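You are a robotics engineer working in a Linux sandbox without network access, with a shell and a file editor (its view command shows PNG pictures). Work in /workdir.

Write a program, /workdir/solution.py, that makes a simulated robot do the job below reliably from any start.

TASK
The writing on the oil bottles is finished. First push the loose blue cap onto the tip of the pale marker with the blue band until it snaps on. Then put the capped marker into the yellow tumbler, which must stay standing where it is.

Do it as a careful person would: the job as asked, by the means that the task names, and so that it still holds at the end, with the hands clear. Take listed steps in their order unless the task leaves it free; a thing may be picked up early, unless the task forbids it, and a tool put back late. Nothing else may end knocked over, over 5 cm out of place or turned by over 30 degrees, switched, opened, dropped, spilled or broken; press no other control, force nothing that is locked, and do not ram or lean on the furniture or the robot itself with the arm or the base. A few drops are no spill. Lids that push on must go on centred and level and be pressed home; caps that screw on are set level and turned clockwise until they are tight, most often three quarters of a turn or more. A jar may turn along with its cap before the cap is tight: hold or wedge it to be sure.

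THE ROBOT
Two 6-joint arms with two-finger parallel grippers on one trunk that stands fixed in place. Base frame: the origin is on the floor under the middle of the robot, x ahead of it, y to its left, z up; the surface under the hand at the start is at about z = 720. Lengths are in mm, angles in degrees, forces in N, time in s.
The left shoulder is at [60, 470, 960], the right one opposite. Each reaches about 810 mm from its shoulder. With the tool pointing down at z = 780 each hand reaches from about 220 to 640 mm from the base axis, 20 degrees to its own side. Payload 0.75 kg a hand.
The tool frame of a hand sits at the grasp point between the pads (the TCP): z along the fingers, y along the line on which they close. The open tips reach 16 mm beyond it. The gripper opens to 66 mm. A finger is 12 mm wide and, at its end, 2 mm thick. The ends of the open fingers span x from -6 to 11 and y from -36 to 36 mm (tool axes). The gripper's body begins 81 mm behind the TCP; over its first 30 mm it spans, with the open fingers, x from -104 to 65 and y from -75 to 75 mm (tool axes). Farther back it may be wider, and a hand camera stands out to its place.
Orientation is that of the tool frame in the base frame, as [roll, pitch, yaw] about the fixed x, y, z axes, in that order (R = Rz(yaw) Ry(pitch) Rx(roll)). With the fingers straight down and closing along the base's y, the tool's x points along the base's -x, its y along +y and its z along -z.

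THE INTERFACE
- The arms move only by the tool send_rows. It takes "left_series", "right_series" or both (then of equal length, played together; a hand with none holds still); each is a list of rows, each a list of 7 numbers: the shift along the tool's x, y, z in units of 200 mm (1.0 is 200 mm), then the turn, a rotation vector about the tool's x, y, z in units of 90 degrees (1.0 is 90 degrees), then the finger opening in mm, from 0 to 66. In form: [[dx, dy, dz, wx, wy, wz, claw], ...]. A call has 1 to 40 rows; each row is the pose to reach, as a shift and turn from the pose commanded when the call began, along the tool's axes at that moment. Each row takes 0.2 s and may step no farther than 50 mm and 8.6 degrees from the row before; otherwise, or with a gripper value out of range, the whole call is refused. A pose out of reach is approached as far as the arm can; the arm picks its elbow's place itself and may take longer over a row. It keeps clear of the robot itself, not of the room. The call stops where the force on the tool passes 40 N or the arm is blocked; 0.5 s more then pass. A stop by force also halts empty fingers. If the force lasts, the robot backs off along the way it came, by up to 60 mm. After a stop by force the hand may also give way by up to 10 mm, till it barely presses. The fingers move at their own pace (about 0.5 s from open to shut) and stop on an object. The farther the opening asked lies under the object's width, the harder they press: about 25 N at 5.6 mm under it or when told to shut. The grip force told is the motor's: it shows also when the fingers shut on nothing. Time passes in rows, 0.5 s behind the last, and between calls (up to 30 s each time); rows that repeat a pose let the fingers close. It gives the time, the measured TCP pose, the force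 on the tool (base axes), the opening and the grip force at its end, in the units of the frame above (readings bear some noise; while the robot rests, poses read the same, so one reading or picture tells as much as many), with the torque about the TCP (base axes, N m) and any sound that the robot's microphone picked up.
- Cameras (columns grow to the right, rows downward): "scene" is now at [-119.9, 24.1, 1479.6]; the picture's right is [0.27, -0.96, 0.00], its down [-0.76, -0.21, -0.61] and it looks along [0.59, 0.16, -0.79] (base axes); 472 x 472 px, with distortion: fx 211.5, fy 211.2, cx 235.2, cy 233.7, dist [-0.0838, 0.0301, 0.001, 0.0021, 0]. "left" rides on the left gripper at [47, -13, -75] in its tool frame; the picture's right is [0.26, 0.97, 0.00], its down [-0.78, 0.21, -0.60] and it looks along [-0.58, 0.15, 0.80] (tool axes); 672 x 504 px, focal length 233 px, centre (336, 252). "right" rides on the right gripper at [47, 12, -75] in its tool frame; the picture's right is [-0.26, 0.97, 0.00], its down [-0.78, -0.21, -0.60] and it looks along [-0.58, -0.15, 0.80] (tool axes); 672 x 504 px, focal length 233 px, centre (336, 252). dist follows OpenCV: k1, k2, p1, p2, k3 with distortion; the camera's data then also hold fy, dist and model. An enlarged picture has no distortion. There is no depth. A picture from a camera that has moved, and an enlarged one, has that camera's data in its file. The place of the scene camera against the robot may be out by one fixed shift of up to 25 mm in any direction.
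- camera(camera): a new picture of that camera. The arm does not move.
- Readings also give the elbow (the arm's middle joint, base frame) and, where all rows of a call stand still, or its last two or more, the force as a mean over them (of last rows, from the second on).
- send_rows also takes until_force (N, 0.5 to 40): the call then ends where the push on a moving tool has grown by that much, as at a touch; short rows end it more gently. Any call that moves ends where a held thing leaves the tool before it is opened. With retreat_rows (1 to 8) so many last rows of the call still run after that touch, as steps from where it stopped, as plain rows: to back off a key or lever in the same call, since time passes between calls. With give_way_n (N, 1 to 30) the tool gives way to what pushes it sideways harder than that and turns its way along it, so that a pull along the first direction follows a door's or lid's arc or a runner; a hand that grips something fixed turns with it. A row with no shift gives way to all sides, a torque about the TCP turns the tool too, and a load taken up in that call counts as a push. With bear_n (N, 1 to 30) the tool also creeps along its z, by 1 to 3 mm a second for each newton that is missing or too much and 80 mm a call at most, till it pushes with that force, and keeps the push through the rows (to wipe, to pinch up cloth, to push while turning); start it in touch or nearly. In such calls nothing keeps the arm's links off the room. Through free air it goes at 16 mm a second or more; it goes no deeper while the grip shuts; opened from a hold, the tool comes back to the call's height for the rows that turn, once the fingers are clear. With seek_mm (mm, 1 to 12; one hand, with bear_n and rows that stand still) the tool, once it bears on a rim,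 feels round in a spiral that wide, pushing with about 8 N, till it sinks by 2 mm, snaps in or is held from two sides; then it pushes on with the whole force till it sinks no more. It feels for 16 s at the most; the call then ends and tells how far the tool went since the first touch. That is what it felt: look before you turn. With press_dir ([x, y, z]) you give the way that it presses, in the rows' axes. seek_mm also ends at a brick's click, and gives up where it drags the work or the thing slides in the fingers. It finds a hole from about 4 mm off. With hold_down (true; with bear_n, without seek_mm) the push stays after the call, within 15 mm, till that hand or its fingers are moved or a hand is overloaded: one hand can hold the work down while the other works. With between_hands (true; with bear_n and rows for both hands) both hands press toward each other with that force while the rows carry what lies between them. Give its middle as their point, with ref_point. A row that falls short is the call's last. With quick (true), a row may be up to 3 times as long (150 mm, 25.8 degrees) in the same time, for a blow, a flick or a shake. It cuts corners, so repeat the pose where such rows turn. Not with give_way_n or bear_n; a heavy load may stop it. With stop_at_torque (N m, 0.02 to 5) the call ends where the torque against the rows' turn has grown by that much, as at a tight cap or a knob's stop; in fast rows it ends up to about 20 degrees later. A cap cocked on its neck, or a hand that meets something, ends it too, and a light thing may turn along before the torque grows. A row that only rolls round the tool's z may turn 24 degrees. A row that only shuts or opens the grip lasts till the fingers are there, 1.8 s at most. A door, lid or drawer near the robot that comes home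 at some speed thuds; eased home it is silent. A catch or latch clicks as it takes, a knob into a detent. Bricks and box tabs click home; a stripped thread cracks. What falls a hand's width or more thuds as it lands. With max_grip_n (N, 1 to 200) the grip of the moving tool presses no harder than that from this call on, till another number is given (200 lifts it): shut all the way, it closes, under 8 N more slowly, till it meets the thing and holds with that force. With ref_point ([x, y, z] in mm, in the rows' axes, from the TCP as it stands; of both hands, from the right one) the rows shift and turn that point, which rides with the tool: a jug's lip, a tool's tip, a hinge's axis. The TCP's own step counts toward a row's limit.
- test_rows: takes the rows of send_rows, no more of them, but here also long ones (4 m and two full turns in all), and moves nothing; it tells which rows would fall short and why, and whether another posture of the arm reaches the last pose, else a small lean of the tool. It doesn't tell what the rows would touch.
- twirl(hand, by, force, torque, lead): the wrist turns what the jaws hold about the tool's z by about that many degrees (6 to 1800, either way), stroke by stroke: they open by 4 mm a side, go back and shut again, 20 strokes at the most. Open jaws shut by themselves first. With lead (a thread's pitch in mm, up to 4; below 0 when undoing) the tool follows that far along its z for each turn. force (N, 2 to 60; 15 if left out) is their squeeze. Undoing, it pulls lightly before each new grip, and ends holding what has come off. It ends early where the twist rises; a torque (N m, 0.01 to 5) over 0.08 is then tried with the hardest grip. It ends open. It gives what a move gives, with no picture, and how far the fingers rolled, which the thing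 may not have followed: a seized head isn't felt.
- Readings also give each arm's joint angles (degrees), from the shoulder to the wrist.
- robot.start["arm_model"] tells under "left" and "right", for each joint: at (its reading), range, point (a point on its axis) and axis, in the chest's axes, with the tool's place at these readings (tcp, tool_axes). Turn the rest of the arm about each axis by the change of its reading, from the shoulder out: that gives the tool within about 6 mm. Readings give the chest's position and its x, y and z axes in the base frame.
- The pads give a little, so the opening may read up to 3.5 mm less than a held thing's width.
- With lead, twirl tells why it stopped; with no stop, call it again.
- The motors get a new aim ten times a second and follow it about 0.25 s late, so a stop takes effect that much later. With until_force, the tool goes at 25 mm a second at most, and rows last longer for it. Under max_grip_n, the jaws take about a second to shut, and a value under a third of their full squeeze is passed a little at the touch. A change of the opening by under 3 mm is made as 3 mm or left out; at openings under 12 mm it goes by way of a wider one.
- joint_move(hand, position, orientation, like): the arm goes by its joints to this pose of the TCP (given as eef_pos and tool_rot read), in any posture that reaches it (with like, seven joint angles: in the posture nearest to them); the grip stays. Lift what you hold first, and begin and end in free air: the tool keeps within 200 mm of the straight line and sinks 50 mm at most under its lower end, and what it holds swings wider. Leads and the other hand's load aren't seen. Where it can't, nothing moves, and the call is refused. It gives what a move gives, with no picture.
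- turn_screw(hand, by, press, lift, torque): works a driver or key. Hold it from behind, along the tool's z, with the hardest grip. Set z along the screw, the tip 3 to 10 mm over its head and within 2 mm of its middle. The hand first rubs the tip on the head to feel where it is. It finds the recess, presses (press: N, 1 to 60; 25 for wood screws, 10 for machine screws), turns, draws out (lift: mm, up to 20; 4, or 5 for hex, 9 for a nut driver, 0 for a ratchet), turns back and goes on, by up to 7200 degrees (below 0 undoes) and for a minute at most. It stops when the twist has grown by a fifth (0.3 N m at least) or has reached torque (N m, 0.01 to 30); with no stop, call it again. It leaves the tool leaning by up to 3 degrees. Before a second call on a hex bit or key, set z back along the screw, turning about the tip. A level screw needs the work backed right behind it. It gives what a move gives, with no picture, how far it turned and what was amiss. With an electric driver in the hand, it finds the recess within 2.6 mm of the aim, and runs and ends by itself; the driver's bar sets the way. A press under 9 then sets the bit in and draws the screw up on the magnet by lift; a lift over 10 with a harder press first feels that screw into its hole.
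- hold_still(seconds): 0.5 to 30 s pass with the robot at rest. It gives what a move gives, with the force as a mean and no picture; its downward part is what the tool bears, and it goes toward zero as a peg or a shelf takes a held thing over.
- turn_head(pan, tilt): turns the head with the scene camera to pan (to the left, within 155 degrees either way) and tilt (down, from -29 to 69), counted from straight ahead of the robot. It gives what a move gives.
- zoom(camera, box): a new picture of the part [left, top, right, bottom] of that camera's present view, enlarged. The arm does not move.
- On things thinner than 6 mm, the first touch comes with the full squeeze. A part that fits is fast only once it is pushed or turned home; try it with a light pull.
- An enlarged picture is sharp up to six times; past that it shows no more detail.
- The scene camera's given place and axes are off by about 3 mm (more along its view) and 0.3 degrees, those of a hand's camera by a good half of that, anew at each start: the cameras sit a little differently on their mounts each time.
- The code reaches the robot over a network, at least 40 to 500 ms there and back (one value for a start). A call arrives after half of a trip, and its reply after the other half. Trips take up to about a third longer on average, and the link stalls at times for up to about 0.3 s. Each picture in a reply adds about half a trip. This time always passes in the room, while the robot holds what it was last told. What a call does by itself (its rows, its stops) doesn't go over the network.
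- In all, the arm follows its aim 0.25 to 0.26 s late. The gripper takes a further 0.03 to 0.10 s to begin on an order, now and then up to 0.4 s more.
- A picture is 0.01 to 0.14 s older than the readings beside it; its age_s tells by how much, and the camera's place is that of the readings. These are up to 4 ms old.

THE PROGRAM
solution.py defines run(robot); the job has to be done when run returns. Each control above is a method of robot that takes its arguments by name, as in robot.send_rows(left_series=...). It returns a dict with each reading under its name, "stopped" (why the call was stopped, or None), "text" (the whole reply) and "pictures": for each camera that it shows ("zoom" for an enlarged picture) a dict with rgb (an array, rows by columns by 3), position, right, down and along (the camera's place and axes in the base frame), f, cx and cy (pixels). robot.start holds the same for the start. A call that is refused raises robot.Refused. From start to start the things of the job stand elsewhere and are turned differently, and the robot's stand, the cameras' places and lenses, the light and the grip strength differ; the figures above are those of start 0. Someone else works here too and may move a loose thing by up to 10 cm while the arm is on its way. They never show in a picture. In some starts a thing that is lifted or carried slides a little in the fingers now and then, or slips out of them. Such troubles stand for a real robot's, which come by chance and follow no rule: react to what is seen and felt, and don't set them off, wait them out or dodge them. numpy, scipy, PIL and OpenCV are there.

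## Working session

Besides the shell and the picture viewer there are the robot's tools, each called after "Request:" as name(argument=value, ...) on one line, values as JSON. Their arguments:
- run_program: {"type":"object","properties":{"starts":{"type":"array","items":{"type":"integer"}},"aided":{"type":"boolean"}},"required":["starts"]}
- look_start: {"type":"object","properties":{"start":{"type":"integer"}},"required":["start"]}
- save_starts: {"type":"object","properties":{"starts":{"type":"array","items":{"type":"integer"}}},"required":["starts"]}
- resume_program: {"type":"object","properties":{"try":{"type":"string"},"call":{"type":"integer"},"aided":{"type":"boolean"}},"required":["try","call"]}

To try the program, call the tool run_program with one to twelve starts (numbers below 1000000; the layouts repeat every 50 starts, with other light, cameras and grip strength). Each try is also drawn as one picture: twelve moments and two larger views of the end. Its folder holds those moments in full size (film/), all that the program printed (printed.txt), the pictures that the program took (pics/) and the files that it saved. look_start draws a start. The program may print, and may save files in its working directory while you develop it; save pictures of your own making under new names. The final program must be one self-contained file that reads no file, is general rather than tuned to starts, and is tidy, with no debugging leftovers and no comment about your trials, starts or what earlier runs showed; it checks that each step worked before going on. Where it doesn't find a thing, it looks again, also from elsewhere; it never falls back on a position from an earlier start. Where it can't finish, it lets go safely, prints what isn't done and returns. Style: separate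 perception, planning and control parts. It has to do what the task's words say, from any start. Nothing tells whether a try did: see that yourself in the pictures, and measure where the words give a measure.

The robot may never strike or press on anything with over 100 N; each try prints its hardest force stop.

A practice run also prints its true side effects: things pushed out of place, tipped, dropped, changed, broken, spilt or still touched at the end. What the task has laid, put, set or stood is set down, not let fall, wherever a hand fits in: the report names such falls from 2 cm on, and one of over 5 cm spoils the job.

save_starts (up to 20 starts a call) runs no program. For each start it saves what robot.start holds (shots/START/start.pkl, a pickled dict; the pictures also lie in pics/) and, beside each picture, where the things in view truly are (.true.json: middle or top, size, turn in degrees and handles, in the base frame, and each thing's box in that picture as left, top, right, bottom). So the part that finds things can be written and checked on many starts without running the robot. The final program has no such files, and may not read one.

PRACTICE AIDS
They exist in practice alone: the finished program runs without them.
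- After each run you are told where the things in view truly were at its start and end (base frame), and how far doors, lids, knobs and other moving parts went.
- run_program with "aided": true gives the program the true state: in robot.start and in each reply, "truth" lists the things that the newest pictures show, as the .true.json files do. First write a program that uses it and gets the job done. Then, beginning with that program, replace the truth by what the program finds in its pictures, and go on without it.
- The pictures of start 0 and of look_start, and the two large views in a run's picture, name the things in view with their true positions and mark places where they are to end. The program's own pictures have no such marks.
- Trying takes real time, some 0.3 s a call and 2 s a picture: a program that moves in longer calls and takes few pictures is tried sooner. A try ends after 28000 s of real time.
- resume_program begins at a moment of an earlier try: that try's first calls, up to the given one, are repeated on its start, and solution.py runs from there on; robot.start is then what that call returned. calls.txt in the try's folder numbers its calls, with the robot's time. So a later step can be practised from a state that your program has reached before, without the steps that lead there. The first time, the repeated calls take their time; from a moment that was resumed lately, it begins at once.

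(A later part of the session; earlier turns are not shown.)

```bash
        hand.glide(shifted(backed_off(hand.pose), 25 * Z))

    def fetch(self, hand, shape):
        """Take a thing so that it can be used; if it lies badly for that, move it first."""
        if hand.held is shape and hand.ready:
            return
        if hand.held:
            self.put_down(hand, hand)
        place = self.table.places[shape]
        grasp, cost = choose_grasp(hand, self.room(shape), place, grasps_to_use(shape, place))
        print('fetch', shape.name, 'cost %.1f' % cost)
        if cost > 4:
            grasp, cost = choose_grasp(hand, self.room(shape), place, grasps_to_move(shape, place))
            print('  move cost %.1f' % cost)
            self.pick(hand, shape, grasp)
            return self.fetch(hand, shape)
        self.pick(hand, shape, grasp)
        hand.ready = True

    # ---- capping

    def stand_marker(self):
        left, right = self.hands
        marker = plan_stand(left, right, self.room(), self.table.eye[:3, 3], self.spots)
        print('stand', on_axis(marker, 130), marker[:3, 2] * 57.3)
        self.make_way(left, [marker @ inverse(left.grip)])
        self.travel(left, shifted(marker, 22 * Z) @ inverse(left.grip))
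        self.check_grip(left)
        self.watch([left], 20)
        left.glide(shifted(marker, 6 * Z) @ inverse(left.grip), pace=8, tolerance=1.5)
        left.glide(shifted(marker, -1.5 * Z) @ inverse(left.grip), pace=4, touching=True)

    def go_over_marker(self, grip, height):
        """Bring the right hand to where a cap at `grip` would be that high over its seat."""
        left, right = self.hands
        tool = plan_over(right, grip, self.room(spheres=left.spheres(left.q, load=False)), self.table.eye[:3, 3], left.load)
        self.travel(right, shifted(tool, -height * left.load[:3, 2]))

    def in_line(self, grip, depth):
        """The right hand's pose with a cap at `grip` on the marker's axis, its mouth `depth` past the nib's point."""
        return cap_on_axis(self.left.load, self.right.pose @ grip, depth) @ inverse(grip)

    def slip_cap_on(self):
        left, right = self.hands
        self.go_over_marker(right.grip, STANDOFF)
        self.check_grip(right)
        self.watch(self.hands, 20)
        right.glide(self.in_line(right.grip, -10), pace=8, tolerance=1.0)
        self.watch(self.hands, 6)
        right.glide(self.in_line(right.grip, -3), pace=5, tolerance=1.0)
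        right.heard = ""
        right.glide(self.in_line(right.grip, COLLAR - 3), pace=4, touching=True)
        right.set_fingers(RELEASE_OPENING)
        left.grip = inverse(left.pose) @ pose(aligned(right.load, left.load[:3, 2])[:3, :3], left.load[:3, 3])
        self.marker, left.held, right.held, right.ready = LOOSELY_CAPPED, LOOSELY_CAPPED, None, False
        right.glide(right.pose @ along(-35))

    def press_cap_home(self):
        left, right = self.hands
        if angle_between(right.pose[:3, 2], left.load[:3, 2]) > 8:
            self.go_over_marker(UNDER_FINGERTIPS, 25)
        self.watch(self.hands, 8)
        right.opening = 0
        right.glide(self.in_line(UNDER_FINGERTIPS, COLLAR - 12), pace=5)
        right.glide(self.in_line(UNDER_FINGERTIPS, COLLAR - 5), pace=5, tolerance=0.8)
        right.glide(self.in_line(UNDER_FINGERTIPS, COLLAR), pace=3, touching=True)
        right.press(lambda: "snap" in right.heard)
        right.glide(self.in_line(UNDER_FINGERTIPS, COLLAR - 30))
        if "snap" not in right.heard:
            raise Trouble("the cap did not snap on")
        self.marker, left.held, left.ready = CAPPED, CAPPED, False
        right.opening = GRASP_OPENING
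        self.travel(right, plan_wait(right, self.room(), self.spots))
        left.glide(shifted(left.pose, 25 * Z))

    # ---- stowing

    def stow(self):
        hand = self.left
        self.confirm(TUMBLER)
        place = plan_stow(hand, self.room())

        def tool(lift):
            return shifted(place, self.table.places[TUMBLER][:3, 3] + lift * Z) @ inverse(hand.grip)

        print('stow', place[:3, 2] * 57.3, tool(0)[:3, 2] * 57.3, 'gap', self.room().gap(hand.spheres(hand.posture_for(tool(0)), RELEASE_OPENING, load=False)))
        self.travel(hand, tool(OVER_RIM))
        self.check_grip(hand)
        self.watch([hand], 20, [TUMBLER])
        hand.glide(tool(OVER_RIM - 8))
        hand.glide(tool(60), pace=10)
        self.watch([hand], 5, [TUMBLER])
        hand.glide(tool(0), pace=8, touching=True)
        hand.set_fingers(RELEASE_OPENING)
        hand.held, hand.ready = None, False
        hand.glide(shifted(hand.pose @ along(-45), 25 * Z), pace=8)
        view = hand.look(thing_spheres(TUMBLER, self.table.places[TUMBLER]), 10)
        print('blue', blue_in_tumbler(view, self.table.places[TUMBLER]))
        self.travel(hand, plan_wait(hand, self.room(), self.spots))

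    def go_on(self):
        for hand in self.hands:
            hand.take_command()
        self.survey()
        self.fetch(self.right, CAP)
        self.fetch(self.left, MARKER)
        self.stand_marker()
        self.slip_cap_on()
        self.press_cap_home()
        self.fetch(self.left, CAPPED)
        self.stow()


def run(robot):
    Job(robot).go_on()
E
cat > tmp/e15.py <<'E'
exec(open('/workdir/tmp/e14.py').read().split("if __name__")[0])
for s in range(20):
    r,eye,T,L,R,room=setup(s);L.width=R.width=18
    mk=lying(MARKER,T['blue marker'],88);cap=pose_along(T['blue marker cap']+[0,0,18],-Z,-Y)
    spots=[p+[x,0] for p in np.linspace(T['blue marker'][:2],T['blue marker cap'][:2],4) for x in (-45,0,45)]
    t=time.time()
    g2,c2=choose_grasp(R,room,cap,grasps_to_use(CAP,cap));R.q=R.posture_for(backed_off(cap@g2.tool));R.held,R.grip=CAP,inverse(g2.tool)
    g,c=choose_grasp(L,room,mk,grasps_to_use(MARKER,mk))
    print(s,T['yellow tumbler'][:2],'cap %.1f mk %.1f'%(c2,c),end=' ')
    if c>4:
        g,c=choose_grasp(L,room,mk,grasps_to_move(MARKER,mk));L.q=L.posture_for(backed_off(mk@g.tool));L.held,L.grip=MARKER,inverse(g.tool)
        mk=plan_rest(L,L,room,spots);g,c2=choose_grasp(L,room,mk,grasps_to_use(MARKER,mk));print('move %.1f %.1f'%(c,c2),end=' ')
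    L.q=L.posture_for(backed_off(mk@g.tool));L.held,L.grip=MARKER,inverse(g.tool)
    print(L.grip[:3,3].round(),L.grip[:3,2].round(1),end=' ')
    m=plan_stand(L,R,room,eye,spots);n=len(plan_route(L,room,shifted(m,22*Z)@inverse(L.grip)));L.q=L.posture_for(m@inverse(L.grip))
    rm=Room(room.tumbler,L.spheres(L.q,load=False));o=min(over_options(R,R.grip,rm,eye,m),key=lambda o:o[0])
    print('stand',n,on_axis(m,130)[:2].round(),m[:3,2].round(1),L.q.round(),'over %.1f'%o[0],R.posture_for(o[1]).round())
    L.held=CAPPED;L.q=L.posture_for(shifted(L.pose,25*Z));pl=plan_rest(L,L,room,spots);n=len(plan_route(L,room,shifted(pl,30*Z)@inverse(L.grip)))
    g,c=choose_grasp(L,room,pl,grasps_to_use(CAPPED,pl));L.q=L.posture_for(backed_off(pl@g.tool));L.grip=inverse(g.tool)
    print('     rest',n,on_axis(pl,60)[:2].round(),pl[:2,2].round(1),'%.1f'%c,L.grip[:3,2].round(1),L.q.round(),end=' ')
    st=plan_stow(L,room);tl=shifted(st,room.tumbler[:3,3])@inverse(L.grip)
    rt=plan_route(L,room,shifted(tl,OVER_RIM*Z))
    print('stow',st[:3,2].round(2),tl[:3,2].round(1),rt[-1].round(),len(rt),'gap %.0f'%room.gap(L.spheres(L.posture_for(tl),30,load=False)),'%.1fs'%(time.time()-t))
E
python tmp/e15.py
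```

```text
0 [386. 231.] cap 0.0 mk 0.2 [-54.   0.   2.] [1.  0.  0.1] stand 3 [ 340. -121.] [-0.1  0.1 -1. ] [ -59.   55.   86. -154.   39.  159.] over 1.1 [45. 26. 94.  9. 60. 76.]
     rest 3 [397.  59.] [-0.9 -0.5] 0.6 [ 0.9  0.  -0.5] [ -69.   52.   69.   32.   68. -114.] stow [-0.   -0.24  0.97] [-0.  -0.7 -0.7] [-18.   0. 110. -50.  64. -87.] 3 gap 14 1.5s
1 [451. 284.] cap 0.0 mk 0.1 [-44.  -0.   4.] [1.  0.  0.1] stand 3 [390. -71.] [-0.1  0.1 -1. ] [ -51.   52.   90. -142.   43.  153.] over 1.2 [45. 39. 71.  9. 70. 77.]
     rest 2 [353.  49.] [0. 1.] 0.0 [ 0.8  0.  -0.6] [-38.  32. 115. -75.  29. 118.] stow [0.21 0.12 0.97] [ 0.6  0.3 -0.8] [-40.   6.  99.  42.  66.  95.] 2 gap 14 1.3s
2 [322. 296.] cap 0.0 mk 0.0 [-52.  -0.  -5.] [1.  0.  0.3] stand 3 [340. -71.] [-0.1  0.1 -1. ] [ -56.   47.   97. -146.   35.  155.] over 1.9 [49. 32. 83.  9. 64. 81.]
     rest 3 [348.  49.] [0.5 0.9] 0.0 [-0.8  0.  -0.6] [-33.  43.  92. -47.  53. -62.] stow [0.24 0.   0.97] [ 0.6 -0.  -0.8] [-50. -22. 129.  38.  52. -68.] 3 gap 14 1.9s
3 [362. 287.] cap 0.0 mk 0.0 [-52.  -0.  -5.] [1.  0.  0.3] stand 3 [340. -71.] [-0.1  0.1 -1. ] [ -56.   47.   97. -146.   35.  155.] over 2.0 [49. 32. 83.  9. 64. 81.]
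     rest 3 [348.  49.] [0.5 0.9] 0.3 [ 0.8 -0.  -0.6] [-34.  43.  92. -47.  53. 118.] stow [0.24 0.   0.97] [ 0.6 -0.  -0.8] [-45. -16. 124.  37.  48. 116.] 3 gap 14 2.6s
4 [519. 144.] cap 0.0 mk 0.6 [-45.  -0.  10.] [1. 0. 0.] stand 3 [349. -61.] [-0.1  0.1 -1. ] [ -48.   56.   91. -130.   61.  149.] over 1.1 [49. 35. 78.  9. 67. 56.]
     rest 2 [357.  59.] [0. 1.] 0.0 [-0.8  0.  -0.6] [-36.  32. 116. -75.  29. -59.] stow [0.24 0.   0.97] [ 0.6 -0.  -0.8] [-43.  24.  73.  32.  57. -55.] 3 gap 14 1.1s
5 [389. 240.] cap 0.0 mk 0.2 [-54.   0.   2.] [1.  0.  0.1] stand 3 [299. -61.] [-0.1  0.1 -1. ] [ -53.   51.  100. -132.   54.  152.] over 1.5 [ 54.  29.  88.   9.  62. 100.]
     rest 2 [397.  59.] [-0.9 -0.5] 0.6 [ 0.9  0.  -0.5] [ -69.   52.   69.   32.   68. -114.] stow [-0.   -0.24  0.97] [-0.  -0.7 -0.7] [-16.   0. 109. -50.  65. -86.] 3 gap 14 1.7s
6 [499.  30.] cap 0.0 mk inf move 1.1 1.0 [-44.   0.   6.] [1.  0.  0.1] stand 3 [ 345. -121.] [-0.1  0.1 -1. ] [ -56.   55.   83. -137.   41.  147.] over 1.1 [45. 27. 93.  9. 61. 70.]
     rest 3 [357.  59.] [0.5 0.9] 0.0 [-0.8  0.  -0.6] [-32.  43.  91. -46.  55. -61.] stow [ 0.21 -0.12  0.97] [ 0.6 -0.2 -0.8] [-51.  35.  54.  23.  57. -34.] 3 gap 13 1.3s
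7 [458. 191.] cap 0.0 mk 0.6 [-45.  -0.  10.] [1. 0. 0.] stand 3 [394. -61.] [-0.1  0.1 -1. ] [ -49.   56.   91. -147.   54.  159.] over 1.1 [46. 41. 67.  8. 72. 58.]
     rest 2 [357.  59.] [-0.5  0.9] 2.0 [-0.8  0.  -0.6] [ -46.   28.  127. -121.   17.  -51.] stow [ 0.12 -0.21  0.97] [ 0.2 -0.6 -0.8] [-25.   9.  94. -35.  51.  58.] 3 gap 14 1.1s
8 [389. 177.] cap 1.0 mk 0.3 [-52.  -0.  -5.] [1.  0.  0.3] stand 3 [335. -71.] [-0.1  0.1 -1. ] [ -57.   47.   98. -147.   35.  156.] over 1.0 [44. 37. 77. 22. 76. 52.]Traceback (most recent call last):
  File "/workdir/tmp/e15.py", line 19, in <module>
    g,c=choose_grasp(L,room,pl,grasps_to_use(CAPPED,pl));L.q=L.posture_for(backed_off(pl@g.tool));L.grip=inverse(g.tool)
                                                                                         ^^^^^^
AttributeError: 'NoneType' object has no attribute 'tool'
```

```bash
cd /workdir && ls && wc -l src/*.py && cat build.sh && cat src/a_geometry.py
```

```text
__pycache__
build.sh
build0.sh
dev.py
lib0.py
mkresume.py
pics
runs
shots
show.py
solution.py
src
src_v1
start0
tmp
  226 src/a_geometry.py
  516 src/b_perception.py
  344 src/c_planning.py
  180 src/d_control.py
   81 src/debug.py
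  273 src/e_task.py
 1620 total
# build.sh [debug files...]
cd /workdir; cat src/a_geometry.py src/b_perception.py src/c_planning.py src/d_control.py src/e_task.py "$@" > solution.py; python -m py_compile solution.py
"""Cap the marker, then stand it in the yellow tumbler.

The left hand stands the marker on its rear end; the right hand slips the cap over the nib and presses
it home with its fingertips. The left hand lays the marker down, takes it by its end and stows it.

Lengths are in mm, angles in degrees, forces in N. A pose is a 4 x 4 matrix. The things are bodies
of revolution; the z axis of a thing's pose is its axis.
"""
import itertools
from dataclasses import dataclass

import cv2
import numpy as np
from scipy import ndimage
from scipy.spatial.transform import Rotation

# ======================================================================================
# Geometry and the shapes of the things
# ======================================================================================

X, Y, Z = np.eye(3)
TABLE_Z = 720.0


def unit(v):
    return np.asarray(v, float) / np.linalg.norm(v)


def turn(axis, degrees):
    return Rotation.from_rotvec(unit(axis) * degrees, degrees=True).as_matrix()


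def angle_between(a, b):
    return float(np.degrees(np.arccos(np.clip(unit(a) @ unit(b), -1, 1))))


def pose(rotation=np.eye(3), position=(0, 0, 0)):
    result = np.eye(4)
    result[:3, :3], result[:3, 3] = rotation, position
    return result


def pose_along(position, axis, side=None):
    """The pose with its z along `axis` and its x as near to `side` as can be."""
    z = unit(axis)
    side = np.eye(3)[np.argmin(np.abs(z))] if side is None else side
    y = unit(np.cross(z, side))
    return pose(np.column_stack([np.cross(y, z), y, z]), position)


def inverse(t):
    return pose(t[:3, :3].T, -t[:3, :3].T @ t[:3, 3])


def apply(t, points):
    return np.asarray(points, float) @ t[:3, :3].T + t[:3, 3]


def shifted(t, shift):
    return pose(t[:3, :3], t[:3, 3] + shift)


def twist(step):
    """The pose for a shift and a rotation vector, six numbers."""
    return pose(Rotation.from_rotvec(step[3:], degrees=True).as_matrix(), step[:3])


def step_between(a, b):
    """Shift and rotation vector from pose a to pose b, in the axes of a."""
    d = inverse(a) @ b
    return np.r_[d[:3, 3], Rotation.from_matrix(d[:3, :3]).as_rotvec(degrees=True)]


def on_axis(t, along):
    return t[:3, 3] + along * t[:3, 2]


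def heading(degrees):
    return turn(Z, degrees) @ X


def leaning(tilt, way):
    """The upward direction, tilted toward a heading."""
    return turn(np.cross(Z, heading(way)), tilt) @ Z


def aligned(t, axis):
    """The pose t, turned the shortest way so that its z lies along `axis`."""
    return pose(turn(np.cross(t[:3, 2], axis) + 1e-9, angle_between(t[:3, 2], axis)) @ t[:3, :3], t[:3, 3])


def along(distance):
    return pose(position=distance * Z)


def spun(degrees):
    return pose(turn(Z, degrees))


@dataclass(frozen=True)
class Part:
    """A convex part of one colour: rings (place on the axis, radius), set off along x by `offset`."""
    colour: str
    rings: tuple
    offset: float = 0.0


@dataclass(frozen=True)
class Shape:
    name: str
    parts: tuple
    start: float
    end: float
    radius: float

    @property
    def middle(self):
        return (self.start + self.end) / 2

    @property
    def has_clip(self):
        return any(part.offset for part in self.parts)


def band(colour, start, end, radius=8.9):
    return Part(colour, ((start, radius), (end, radius)))


def cap_parts(top):
    return (Part("blue", ((top, 8.4), (top + 1.2, 8.9), (top + CAP_LENGTH, 9.5))),
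            Part("blue", ((top + 2, 2.2), (top + 27, 2.2)), offset=9.9))


# The marker's axis runs from its nib to its rear end, the cap's from its top to its mouth.
MARKER_LENGTH, COLLAR, CAP_LENGTH = 130.0, 25.7, 36.0
SEATED = COLLAR - CAP_LENGTH        # where the top of a seated cap lies on the marker's axis
TIP = (Part("blue", ((0, 0.7), (3, 2), (6.8, 2))), Part("dark", ((6.8, 3.1), (14, 3.8))),
       Part("dark", ((14, 3.8), (18.7, 6.45), (COLLAR, 6.45))))
BARREL = (band("pale", COLLAR, 31.0, 6.95), band("pale", 31.0, 103.3), band("green", 103.3, 106.3),
          band("pale", 106.3, 108.2), band("blue", 108.2, 114.2), band("pale", 114.2, 116.0),
          band("blue", 116.0, 117.4), band("pale", 117.4, MARKER_LENGTH))
BLUE_BAND = 111.2
MARKER = Shape("marker", TIP + BARREL, 0, MARKER_LENGTH, 9.0)
CAP = Shape("cap", cap_parts(0), 0, CAP_LENGTH, 9.5)
LOOSELY_CAPPED = Shape("loosely capped marker", cap_parts(SEATED - 1) + BARREL, SEATED - 1, MARKER_LENGTH, 9.3)
CAPPED = Shape("capped marker", cap_parts(SEATED) + BARREL, SEATED, MARKER_LENGTH, 9.3)
TUMBLER_HEIGHT, TUMBLER_FLOOR, TUMBLER_FOOT, TUMBLER_RIM = 141.0, 4.0, 30.3, 46.0
TUMBLER = Shape("tumbler", (Part("yellow", ((0, TUMBLER_FOOT), (TUMBLER_HEIGHT, TUMBLER_RIM))),),
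                0, TUMBLER_HEIGHT, TUMBLER_RIM)


def lying(shape, middle, direction):
    """The pose of a thing that lies on the table."""
    axis = heading(direction)
    return pose_along(np.r_[middle[:2], TABLE_Z + shape.radius] - shape.middle * axis, axis, Z)


def standing(shape, spot):
    """The pose of the tumbler on its foot, or of the cap on its mouth."""
    if shape is CAP:
        return pose_along(np.r_[spot[:2], TABLE_Z + CAP_LENGTH], -Z)
    return pose(position=np.r_[spot[:2], TABLE_Z])


def is_upright(place):
    return abs(place[2, 2]) > 0.7


def thing_spheres(shape, place):
    """Spheres (x, y, z, radius) that cover a thing."""
    places = np.linspace(shape.start + 6, shape.end - 6, int((shape.end - shape.start) / 15) + 1)
    return np.array([np.r_[on_axis(place, s), shape.radius] for s in places])


class Kinematics:
    """An arm with a turning base, two pitch joints and a spherical wrist, elbow up."""

    def __init__(self, model, chest):
        points = np.array(model["point"], float)
        self.shoulder = points[1] + chest
        self.upper, self.fore, self.hand = (np.linalg.norm(a - b) for a, b in (
            (points[3], points[1]), (points[5], points[3]), (np.array(model["tcp"]), points[5])))
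        upper = points[3] - points[1]
        self.crook = np.degrees(np.arctan2(np.hypot(*upper[:2]), upper[2])) - model["at"][1]
        self.limits = np.array(model["range"], float)[[0, 1, 3, 4, 5, 6]]
        self.limits[4, 0] = 0       # the wrist stays bent one way, clear of its singular posture

    def frames(self, q):
        """Elbow, wrist and tool pose for joint angles."""
        base = turn(Z, q[0])
        elbow = self.shoulder + self.upper * base @ turn(Y, q[1] + self.crook) @ Z
        forearm = base @ turn(Y, q[1] + q[2])
        wrist = elbow + self.fore * forearm @ Z
        tool = forearm @ Rotation.from_euler("ZYZ", q[3:], degrees=True).as_matrix()
        return elbow, wrist, pose(tool, wrist + self.hand * tool @ Z)

    def true_pose(self, q, offsets):
        """The tool pose for joint readings that are out by six angles and a shift."""
        return shifted(self.frames(q + offsets[:6])[2], offsets[6:])

    def solve(self, tool):
        """Joint angles for a tool pose, or None out of reach."""
        to_wrist = on_axis(tool, -self.hand) - self.shoulder
        distance = np.linalg.norm(to_wrist)
        if not 60 < distance < self.upper + self.fore:
            return None
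        rise = np.arctan2(np.hypot(*to_wrist[:2]), to_wrist[2])
        spread = self.upper ** 2 - self.fore ** 2
        upper = np.degrees(rise - np.arccos((distance ** 2 + spread) / (2 * distance * self.upper)))
        fore = np.degrees(rise + np.arccos((distance ** 2 - spread) / (2 * distance * self.fore)))
        base = np.degrees(np.arctan2(to_wrist[1], to_wrist[0]))
        w = (turn(Z, base) @ turn(Y, fore)).T @ tool[:3, :3]
        wrist = np.degrees([np.arctan2(w[1, 2], w[0, 2]), np.arccos(np.clip(w[2, 2], -1, 1)),
                            np.arctan2(w[2, 1], -w[2, 0])])
        return np.r_[base, upper - self.crook, fore - upper + self.crook, wrist]

    def slack(self, q):
        """How far, in degrees, a posture is from joint limits, full stretch and a straight wrist."""
        if q is None:
            return -90.0
        return float(min(np.min(q - self.limits[:, 0]), np.min(self.limits[:, 1] - q),
                         q[2] - self.crook - 8, q[4] - 10))


class Trouble(Exception):
    """A step did not work out."""
```

```bash
cd /workdir && cat src/b_perception.py
```

```text
# ======================================================================================
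# Perception
# ======================================================================================

class Unknown:
    """A pose to be fitted: a guess, and how far it may be out in its own axes."""

    def __init__(self, guess, shift=0.0, tilt=0.0):
        self.guess, self.step = guess, np.zeros(6)
        self.spread = np.r_[np.broadcast_to(shift, 3), np.broadcast_to(tilt, 3)].astype(float)
        self.unknowns = [self]

    @property
    def pose(self):
        return self.guess @ twist(self.step)


class Offsets:
    """What an arm's readings are out by, to be fitted: six joint angles and a shift against the scene camera."""

    def __init__(self, mean, covariance):
        self.mean, self.root = mean, np.linalg.cholesky(covariance)
        self.step, self.spread, self.doubt = np.zeros(9), np.ones(9), np.eye(9)

    @property
    def values(self):
        return self.mean + self.root @ self.step

    @property
    def covariance(self):
        return self.root @ self.doubt @ self.root.T


class ToolPose:
    """The true pose of a tool at some joint readings, while the arm's offsets are being fitted."""

    def __init__(self, arm, q, offsets):
        self.arm, self.q, self.offsets, self.unknowns = arm, q, offsets, [offsets]

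    @property
    def pose(self):
        return self.arm.true_pose(self.q, self.offsets.values)


class Chain:
    """A product of fixed poses and of poses that are being fitted."""

    def __init__(self, *links):
        self.links = links

    @property
    def pose(self):
        result = np.eye(4)
        for link in self.links:
            result = result @ (link if isinstance(link, np.ndarray) else link.pose)
        return result

    @property
    def unknowns(self):
        return [u for link in self.links for u in getattr(link, "unknowns", [])]


def resting(shape, place, shift, swing):
    """A thing that may slide and swing on the table."""
    spot = pose(position=on_axis(place, shape.middle))
    swing = 0 if is_upright(place) else swing
    return Chain(Unknown(spot, (shift, shift, 0.3), (0.3, 0.3, swing)), inverse(spot) @ place,
                 Unknown(np.eye(4), 0, (0, 0, 10 * shape.has_clip)))


def gripped(shape, grip, shift, tilt):
    """A thing that may slide and swivel between the pads, in the tool frame."""
    pads = pose(position=8 * Z)
    return Chain(Unknown(pads, (shift, min(shift, 1.5), shift), (min(tilt, 3), tilt, min(tilt, 3))),
                 inverse(pads) @ grip, Unknown(np.eye(4), 0, (0, 0, 10 * shape.has_clip)))


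def camera_pose(picture):
    axes = np.column_stack([picture["right"], picture["down"], picture["along"]])
    return pose(Rotation.from_matrix(axes).as_matrix(), picture["position"])


def white_of(rgb):
    """The colour of the white table: that of the bright, nearly grey pixels."""
    pixels = rgb.reshape(-1, 3).astype(float)
    grey = pixels[np.ptp(pixels, axis=1) < 0.25 * pixels.max(axis=1)]
    light = grey.sum(axis=1)
    return np.median(grey[light >= np.percentile(light, 92)], axis=0)


def sample(image, pixels, order=1):
    return ndimage.map_coordinates(image, [pixels[..., 1] - 0.5, pixels[..., 0] - 0.5],
                                   order=order, mode="nearest")


class View:
    """A picture without distortion, its camera, and maps of how strongly it shows each colour."""

    def __init__(self, picture, white, camera):
        self.camera, self.pose = camera, camera.pose
        self.f, self.centre = picture["f"], np.array([picture["cx"], picture["cy"]], float)
        self.rgb = picture["rgb"]
        self.size = np.array(self.rgb.shape[1::-1])
        smooth = cv2.GaussianBlur(self.rgb.astype(np.float32), (0, 0), 0.7)
        r, g, b = cv2.split(smooth / white.astype(np.float32))
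        self.light = (r + g + b) / 3
        self.strength = {"blue": np.maximum(b - np.maximum(r, g), 0),
                         "green": np.maximum(g - np.maximum(r, b), 0) * 2,
                         "yellow": np.maximum(np.minimum(r, g) - b, 0)}
        self.mask = {colour: s > 0.06 + 0.14 * self.light for colour, s in self.strength.items()}
        self.strength["dark"] = np.maximum(0.7 - self.light, 0)
        self.mask["dark"] = (self.light < 0.42) & ~self.mask["blue"]

    def project(self, points, eye=None):
        local = apply(inverse(self.pose if eye is None else eye), points)
        return self.centre + self.f * local[..., :2] / np.maximum(local[..., 2:], 1.0)

    def at_height(self, pixel, z):
        ray = self.pose[:3, :3] @ np.r_[(np.asarray(pixel) - self.centre) / self.f, 1]
        return self.pose[:3, 3] + ray * (z - self.pose[2, 3]) / min(ray[2], -1e-3)

    def scale(self, point):
        """Pixels per mm at a point."""
        return self.f / max((point - self.pose[:3, 3]) @ self.pose[:3, 2], 20.0)

    def inside(self, pixels, margin=0):
        return np.all((pixels >= margin) & (pixels <= self.size - margin), axis=-1)

    def blobs(self, colour, height):
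        """Where the patches of a colour lie at a height, and their areas in square mm; largest first."""
        _, _, stats, centres = cv2.connectedComponentsWithStats(self.mask[colour].astype(np.uint8))
        spots = [self.at_height(centre + 0.5, height) for centre in centres[1:]]
        areas = [n / self.scale(spot) ** 2 for n, spot in zip(stats[1:, cv2.CC_STAT_AREA], spots)]
        return sorted(zip(spots, areas), key=lambda blob: -blob[1])


CIRCLE = np.array([heading(a) for a in np.arange(0, 360, 7.5)])


def paint(view, things):
    """Draw the parts of (shape, pose) things from far to near.

    Gives the picture of part numbers and, for each part, its thing's number, its colour and the
    corners of its outline in the thing's frame and in the picture.
    """
    order = []
    for number, (shape, place) in enumerate(things):
        eye = apply(inverse(place), view.pose[:3, 3])
        for part in shape.parts:
            beside = max(part.rings[0][0] - eye[2], eye[2] - part.rings[-1][0])
            order.append((np.linalg.norm(eye - shape.middle * Z), beside, number, part))
    canvas, drawn = np.full(view.size[::-1], -1, np.int32), []
    for _, _, number, part in sorted(order, key=lambda entry: entry[:2], reverse=True):
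        local = np.vstack([r * CIRCLE + [part.offset, 0, s] for s, r in part.rings])
        pixels = view.project(apply(things[number][1], local))
        if np.abs(pixels).max() < 2e4:
            hull = cv2.convexHull(pixels.astype(np.float32), returnPoints=False).ravel()
            cv2.fillConvexPoly(canvas, np.round((pixels[hull] - 0.5) * 16).astype(np.int32),
                               len(drawn), shift=4)
            drawn.append((number, part.colour, local[hull], pixels[hull]))
    return canvas, drawn


def best_shift(view, shape, place, reach):
    """The shift in pixels, of up to `reach` mm, that best lays a thing's colours on the picture's.

    Also gives how well they then match, up to 1.
    """
    canvas, drawn = paint(view, [(shape, place)])
    colours = np.array([colour for _, colour, _, _ in drawn] + ["none"])
    rows, columns = np.nonzero(canvas >= 0)
    if len(rows) < 12:
        return np.zeros(2), 0.0
    scale = view.scale(on_axis(place, shape.middle))
    rim, far = int(max(2, 2 * scale)), int(np.clip(reach * scale, 2, 250))
    top, left = max(rows.min() - rim, 0), max(columns.min() - rim, 0)
    patch = canvas[top:rows.max() + rim + 1, left:columns.max() + rim + 1]
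    score, total = np.zeros((2 * far + 1,) * 2), 1e-6
    for colour in sorted(set(colours) - {"pale", "green", "none"}):
        body = (colours == colour)[patch].astype(np.float32)
        if body.sum() < 3:
            continue
        around = cv2.dilate(body, np.ones((2 * rim + 1,) * 2)) - body
        seen = np.pad(view.mask[colour], far)[top:top + len(patch) + 2 * far,
                                              left:left + patch.shape[1] + 2 * far]
        weight = 0.5 if colour == "dark" else 1.0
        score += weight * cv2.matchTemplate(seen.astype(np.float32),
                                            body / body.sum() - around / max(around.sum(), 1), cv2.TM_CCORR)
        total += weight
    distance = np.hypot(*(np.indices(score.shape) - far)) / far
    row, column = np.unravel_index(np.argmax(score * (1 - 0.1 * distance ** 2)), score.shape)
    return np.array([column, row], float) - far, float(score[row, column] / total)


@dataclass
class Edge:
    """Points on the visible outline of a coloured part, and how far outward the picture shows them."""
    thing: int
    colour: str
    local: np.ndarray
    pixels: np.ndarray
    normals: np.ndarray
    scale: float
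    offsets: np.ndarray = None
    found: np.ndarray = None
    hidden: np.ndarray = None


def outline(view, things):
    canvas, drawn = paint(view, things)
    colours = np.array([colour for _, colour, _, _ in drawn] + ["none"])
    edges = []
    for index, (number, colour, local, corners) in enumerate(drawn):
        if colour == "pale":
            continue
        place = things[number][1]
        scale = view.scale(apply(place, local.mean(axis=0)))
        closed, closed_local = np.vstack([corners, corners[:1]]), np.vstack([local, local[:1]])
        run = np.r_[0, np.cumsum(np.linalg.norm(np.diff(closed, axis=0), axis=1))]
        at = np.arange(0, run[-1], max(2.0, 0.7 * scale, run[-1] / 200))
        side = np.minimum(np.searchsorted(run, at, side="right") - 1, len(corners) - 1)
        points = np.column_stack([np.interp(at, run, column) for column in closed_local.T])
        pixels = view.project(apply(place, points))
        forward = closed[side + 1] - closed[side]
        normals = forward[:, ::-1] * [1, -1] / np.maximum(np.linalg.norm(forward, axis=1), 1e-6)[:, None]
        inner, outer = (sample(canvas, pixels + k * normals, order=0) for k in (-1.2, 1.8))
        keep = view.inside(pixels, 3) & (inner == index) & (outer < index) & (colours[outer] != colour)
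        if keep.any():
            edges.append(Edge(number, colour, points[keep], pixels[keep], normals[keep], scale))
    return edges


def match_edge(view, edge, reach):
    """Look up to `reach` mm across the outline for the step from the part's colour to another.

    A step to something dark inside the outline is no evidence, since a finger may cover the part there.
    """
    width = max(1.5, 0.35 * edge.scale)
    limit = max(reach * edge.scale, 2.5)
    offsets = np.linspace(-limit, limit, 2 * int(min(2 * limit, 60)) + 1)
    points = edge.pixels[:, None] + offsets[None, :, None] * edge.normals[:, None]
    across = width * edge.normals[:, None]
    inner, outer = (sample(view.strength[edge.colour], points + k * across) for k in (-1, 1))
    step = np.where(view.inside(points, 2) & (outer < 0.6 * inner), inner - outer, 0)
    best = np.argmax(step * (1 - 0.5 * (offsets / limit) ** 2), axis=1)
    height = step[np.arange(len(best)), best]
    near = np.abs(offsets[None] - offsets[best][:, None]) <= 1.5 * width
    weights = np.maximum(step - 0.6 * height[:, None], 0) * near + 1e-9
    edge.offsets = (weights * offsets).sum(axis=1) / weights.sum(axis=1)
    beyond = edge.pixels + (edge.offsets + 1.5 * width)[:, None] * edge.normals
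    uncovered = (sample(view.light, beyond) > 0.36) | (edge.offsets > -0.5 - 0.2 * edge.scale)
    edge.found = (height > 0.08) & uncovered
    edge.hidden = ~edge.found & (sample(view.light, edge.pixels + 1.5 * across[:, 0]) < 0.42)


def rough_match(view, number, shape, place, reach):
    """The place of a whole thing in a picture, as an Edge of one point taken in two directions."""
    shift, score = best_shift(view, shape, place, reach)
    middle = on_axis(place, shape.middle)
    normals = np.tile(np.eye(2), (10, 1))
    return Edge(number, "none", np.tile(shape.middle * Z, (20, 1)), np.tile(view.project(middle), (20, 1)),
                normals, 5 * view.scale(middle), normals @ shift, np.full(20, score > 0.3))


@dataclass
class Quality:
    """For each view and thing: the outline points that agree with the picture, and those that don't."""
    agree: np.ndarray
    differ: np.ndarray

    def share(self, thing, view=slice(None)):
        agree = self.agree[view, thing].sum()
        return agree / max(agree + self.differ[view, thing].sum(), 1)

    def good(self, thing, view=slice(None)):
        return self.agree[view, thing].sum() >= 20 and self.share(thing, view) > 0.45

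    def bad(self, thing, view=slice(None)):
        """Whether the thing is plainly not there, rather than hidden."""
        return self.differ[view, thing].sum() >= 30 and self.share(thing, view) < 0.3


def fit(views, things, search=0, reaches=(5, 4, 3, 2, 1.2, 0.8)):
    """Adjust all unknown poses till the outlines of the (shape, Chain) things lie on the pictures' edges.

    With `search`, each thing is first looked for as a whole, that many mm around.
    """
    chains = [view.camera for view in views] + [chain for _, chain in things]
    unknowns = {id(u): u for chain in chains for u in chain.unknowns}.values()
    free = [(u, k) for u in unknowns for k in np.nonzero(u.spread)[0]]

    def placed():
        for view in views:
            view.pose = view.camera.pose
        return [(shape, chain.pose) for shape, chain in things]

    def match(reach):
        now = placed()
        found = [outline(view, now) for view in views]
        for view, edges in zip(views, found):
            for edge in edges:
                match_edge(view, edge, reach)
        return found

    def misses(found):
        now, out = placed(), [np.zeros(0)]
        for view, edges in zip(views, found):
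            for e in edges:
                moved = view.project(apply(now[e.thing][1], e.local)) - e.pixels
                out.append((((moved * e.normals).sum(axis=1) - e.offsets) / (0.5 + 0.1 * e.scale))[e.found])
        return np.concatenate(out)

    def adjust(found, softness):
        now = misses(found)
        slopes = np.zeros((len(now), len(free)))
        for column, (u, k) in enumerate(free):
            u.step[k] += 0.01
            slopes[:, column] = (misses(found) - now) / 0.01 * u.spread[k]
            u.step[k] -= 0.01
        before = np.array([u.step[k] / u.spread[k] for u, k in free])
        change = np.zeros(len(free))
        for soft in softness * np.array([4, 2, 1.2, 1.2, 1.2]):
            weighted = slopes.T * 0.1 / (1 + ((now + slopes @ change) / soft) ** 2) ** 2
            doubt = np.linalg.inv(weighted @ slopes + np.eye(len(free)))
            change = -doubt @ (weighted @ now + before)
        for (u, k), amount in zip(free, change):
            u.step[k] += amount * u.spread[k]
        for u in unknowns:
            own = [column for column, (owner, _) in enumerate(free) if owner is u]
            u.doubt = doubt[np.ix_(own, own)]

    if search:
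        for reach in (search, search / 2):
            now = placed()
            adjust([[rough_match(view, n, *thing, reach) for n, thing in enumerate(now)] for view in views],
                   reach / 3)
    for reach in reaches:
        adjust(match(reach), reach)

    quality = Quality(*np.zeros((2, len(views), len(things))))
    for row, edges in enumerate(match(1.5)):
        for e in edges:
            close = e.found & (np.abs(e.offsets) < 0.8 + 0.3 * e.scale)
            quality.agree[row, e.thing] += close.sum()
            quality.differ[row, e.thing] += np.sum(~close & ~e.hidden)
    return quality


def turned_to_clip(views, shape, place):
    """The pose, spun about its axis so that the cap's clip covers the most blue and the least else."""
    if not shape.has_clip:
        return place

    def cover(candidate):
        total = 0.0
        for view in views:
            canvas, drawn = paint(view, [(shape, candidate)])
            blue = np.array([colour == "blue" for _, colour, _, _ in drawn] + [False])[canvas]
            seen = view.mask["blue"][blue]
            total += (seen.sum() - np.sum(~seen & ~view.mask["dark"][blue])) / view.scale(place[:3, 3]) ** 2
        return total

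    return max((place @ spun(a) for a in sorted(range(-180, 180, 15), key=abs)), key=cover)


def centred(grip):
    """A thing's pose in the tool frame, after the closing pads have brought its axis into their middle."""
    return pose(aligned(grip, grip[:3, 2] * [1, 0, 1])[:3, :3], grip[:3, 3] * [1, 0, 1])


def find_grip(view, shape, tool, before):
    """How a thing lies in the fingers, where it may have slid and swivelled since `before`; or None."""
    pads = pose(position=8 * Z)
    changes = sorted(itertools.product((0, -12, 12, -25, 25, -40, 40, -60, 60), (0, -7, 7, -15, 15)),
                     key=lambda change: abs(change[0]) / 2 + abs(change[1]))
    guesses = [pads @ pose(turn(Y, swivel)) @ inverse(pads) @ before @ along(slide) for swivel, slide in changes]

    def likely():
        yield guesses[0]
        yield from sorted(guesses[1:], key=lambda guess: -best_shift(view, shape, tool @ guess, 4)[1])[:4]

    best, most = None, 0.0
    for guess in likely():
        chain = gripped(shape, guess, 4, 8)
        quality = fit([view], [(shape, Chain(tool, chain))], search=8)
        if quality.good(0) and quality.share(0) > most:
            best, most = chain.pose, quality.share(0)
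        if most > 0.62:
            break
    return best


def resting_guesses(shape, view, pixel):
    """The poses in which a thing may rest on the table with its main patch of colour at a pixel."""
    if shape is TUMBLER:
        return [standing(shape, view.at_height(pixel, TABLE_Z + 0.55 * TUMBLER_HEIGHT))]
    spot = view.at_height(pixel, TABLE_Z + shape.radius)
    if shape is CAP:
        return ([standing(shape, view.at_height(pixel, TABLE_Z + CAP.middle))]
                + [lying(shape, spot, a) for a in range(0, 180, 15)])
    return [lying(shape, spot - (BLUE_BAND - shape.middle) * heading(a), a) for a in range(0, 360, 4)]


class Camera:
    """One of the robot's cameras, for enlarged pictures."""

    def __init__(self, robot, name):
        self.robot, self.name = robot, name
        self.whole = robot.start["pictures"][name]
        self.white = white_of(self.whole["rgb"])
        self.size = np.array(self.whole["rgb"].shape[1::-1], float)

    def pixels(self, eye, spheres, margin):
        """The corners of squares round some spheres, with `margin` mm to spare, in the whole picture."""
        p, local = self.whole, apply(inverse(eye), spheres[:, :3])
        depth, half = np.maximum(local[:, 2:], 30.0), spheres[:, 3:] + margin
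        flat = np.clip(np.vstack([(local[:, :2] + k * half) / depth for k in (-1, 1)]), -1.5, 1.5)
        lens = np.array([[p["f"], 0, p["cx"]], [0, p.get("fy", p["f"]), p["cy"]], [0, 0, 1]], float)
        return cv2.projectPoints(np.c_[flat, np.ones(len(flat))], np.zeros(3), np.zeros(3), lens,
                                 np.asarray(p.get("dist", np.zeros(5)), float))[0][:, 0]

    def takes_in(self, eye, spheres):
        pixels = self.pixels(eye, spheres, 0)
        return np.all((0 < pixels) & (pixels < self.size), axis=1).mean() > 0.6

    def picture(self, eye, spheres, margin):
        """A picture of the part of the view that holds some spheres."""
        pixels = np.clip(self.pixels(eye, spheres, margin), 0, self.size)
        low, high = pixels.min(axis=0), pixels.max(axis=0)
        half = self.size / 2 * np.clip(np.max((high - low) / self.size), 1 / 6, 0.96)
        middle = np.clip((low + high) / 2, half, self.size - half)
        box = [int(v) for v in np.r_[middle - half, middle + half]]
        return self.robot.zoom(camera=self.name, box=box)["pictures"]["zoom"]


WORK_AREA = np.array([[130.0, -450.0], [680.0, 440.0]])
OVER_WORK_AREA = np.array([(x, y, TABLE_Z + z, 0) for x, y in itertools.product(*WORK_AREA.T) for z in (0, 150)])
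PATCH = {TUMBLER: ("yellow", 80, 2000, 20000), CAP: ("blue", 14, 100, 1400),    # colour, height, area limits
         **dict.fromkeys((MARKER, LOOSELY_CAPPED, CAPPED), ("blue", 12, 20, 330))}


def search_table(look, wide, shapes):
    """Find one of some shapes with the same main patch on the table: (shape, pose, close view) or None."""
    colour, height, least, most = PATCH[shapes[0]]
    spots = [spot for spot, area in wide.blobs(colour, TABLE_Z + height)
             if least < area < most and np.all((WORK_AREA[0] < spot[:2]) & (spot[:2] < WORK_AREA[1]))]
    for spot in spots[:4]:
        view = look(np.array([np.r_[spot, 0]]), shapes[0].end - shapes[0].start)
        near = min(view.blobs(colour, TABLE_Z + height) or [(spot, 0)],
                   key=lambda blob: np.linalg.norm(blob[0] - spot) + 50 * (blob[1] < least))[0]
        results = []
        for shape in shapes:
            guesses = resting_guesses(shape, view, view.project(near))
            guesses.sort(key=lambda guess: -best_shift(view, shape, guess, 5)[1])
            for guess in guesses[:3]:
                chain = resting(shape, guess, 10, 8)
                fit([view], [(shape, chain)], search=12, reaches=(4, 3, 2))
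                chain = resting(shape, turned_to_clip([view], shape, chain.pose), 5, 5)
                quality = fit([view], [(shape, chain)], reaches=(2, 1.2, 0.8))
                match = best_shift(view, shape, chain.pose, 1)[1]
                if quality.share(0) > 0.45 and match > 0.45:
                    results.append((quality.share(0) + match, shape, chain.pose))
        if results:
            return max(results, key=lambda result: result[0])[1:] + (view,)
    return None


def blue_in_tumbler(view, tumbler):
    """The area, in square mm, of blue that is seen through the tumbler's mouth."""
    middle = on_axis(tumbler, TUMBLER_HEIGHT)
    mouth = np.zeros(view.size[::-1], np.uint8)
    cv2.fillConvexPoly(mouth, view.project(middle + TUMBLER_RIM * CIRCLE).astype(np.int32), 1)
    return np.sum(view.mask["blue"] & (mouth > 0)) / view.scale(middle) ** 2


class Table:
    """What rests where on the table, as the scene camera sees it."""

    def __init__(self, robot):
        self.camera = Camera(robot, "scene")
        self.height = Unknown(np.eye(4))        # by how much the camera is higher than it is said to be
        self.eye = camera_pose(self.camera.whole)
        self.places = {}

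    def look(self, spheres, margin):
        picture = self.camera.picture(self.height.pose @ self.eye, spheres, margin)
        return View(picture, self.camera.white, Chain(self.height, camera_pose(picture)))

    def search(self, kinds, look):
        """Look over the table for kinds of things, each a tuple of shapes; gives the close views."""
        wide = look(OVER_WORK_AREA, 10)
        found = [result for result in (search_table(look, wide, shapes) for shapes in kinds) if result]
        self.places.update((shape, place) for shape, place, _ in found)
        return [view for _, _, view in found]

    def gauge(self, views):
        """Find the camera's height from the things' sizes."""
        self.height.spread[2] = 15
        things = [(shape, resting(shape, place, 20, 3)) for shape, place in self.places.items()]
        quality = fit(views, things, reaches=(3, 3, 2, 2, 1.2, 1.2, 0.8))
        self.height.spread[2] = 0
        if all(quality.good(n) for n in range(len(things))):
            self.places = {shape: chain.pose for shape, chain in things}
        else:
            self.height.step[2] = 0

    def confirm(self, shape):
        """Look at a thing again, about where it was; gives the Quality of what is seen."""
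        place = self.places[shape]
        chain = resting(shape, place, 10, 5)
        quality = fit([self.look(thing_spheres(shape, place), 20)], [(shape, chain)], search=10)
        if quality.good(0):
            self.places[shape] = chain.pose
        return quality
```

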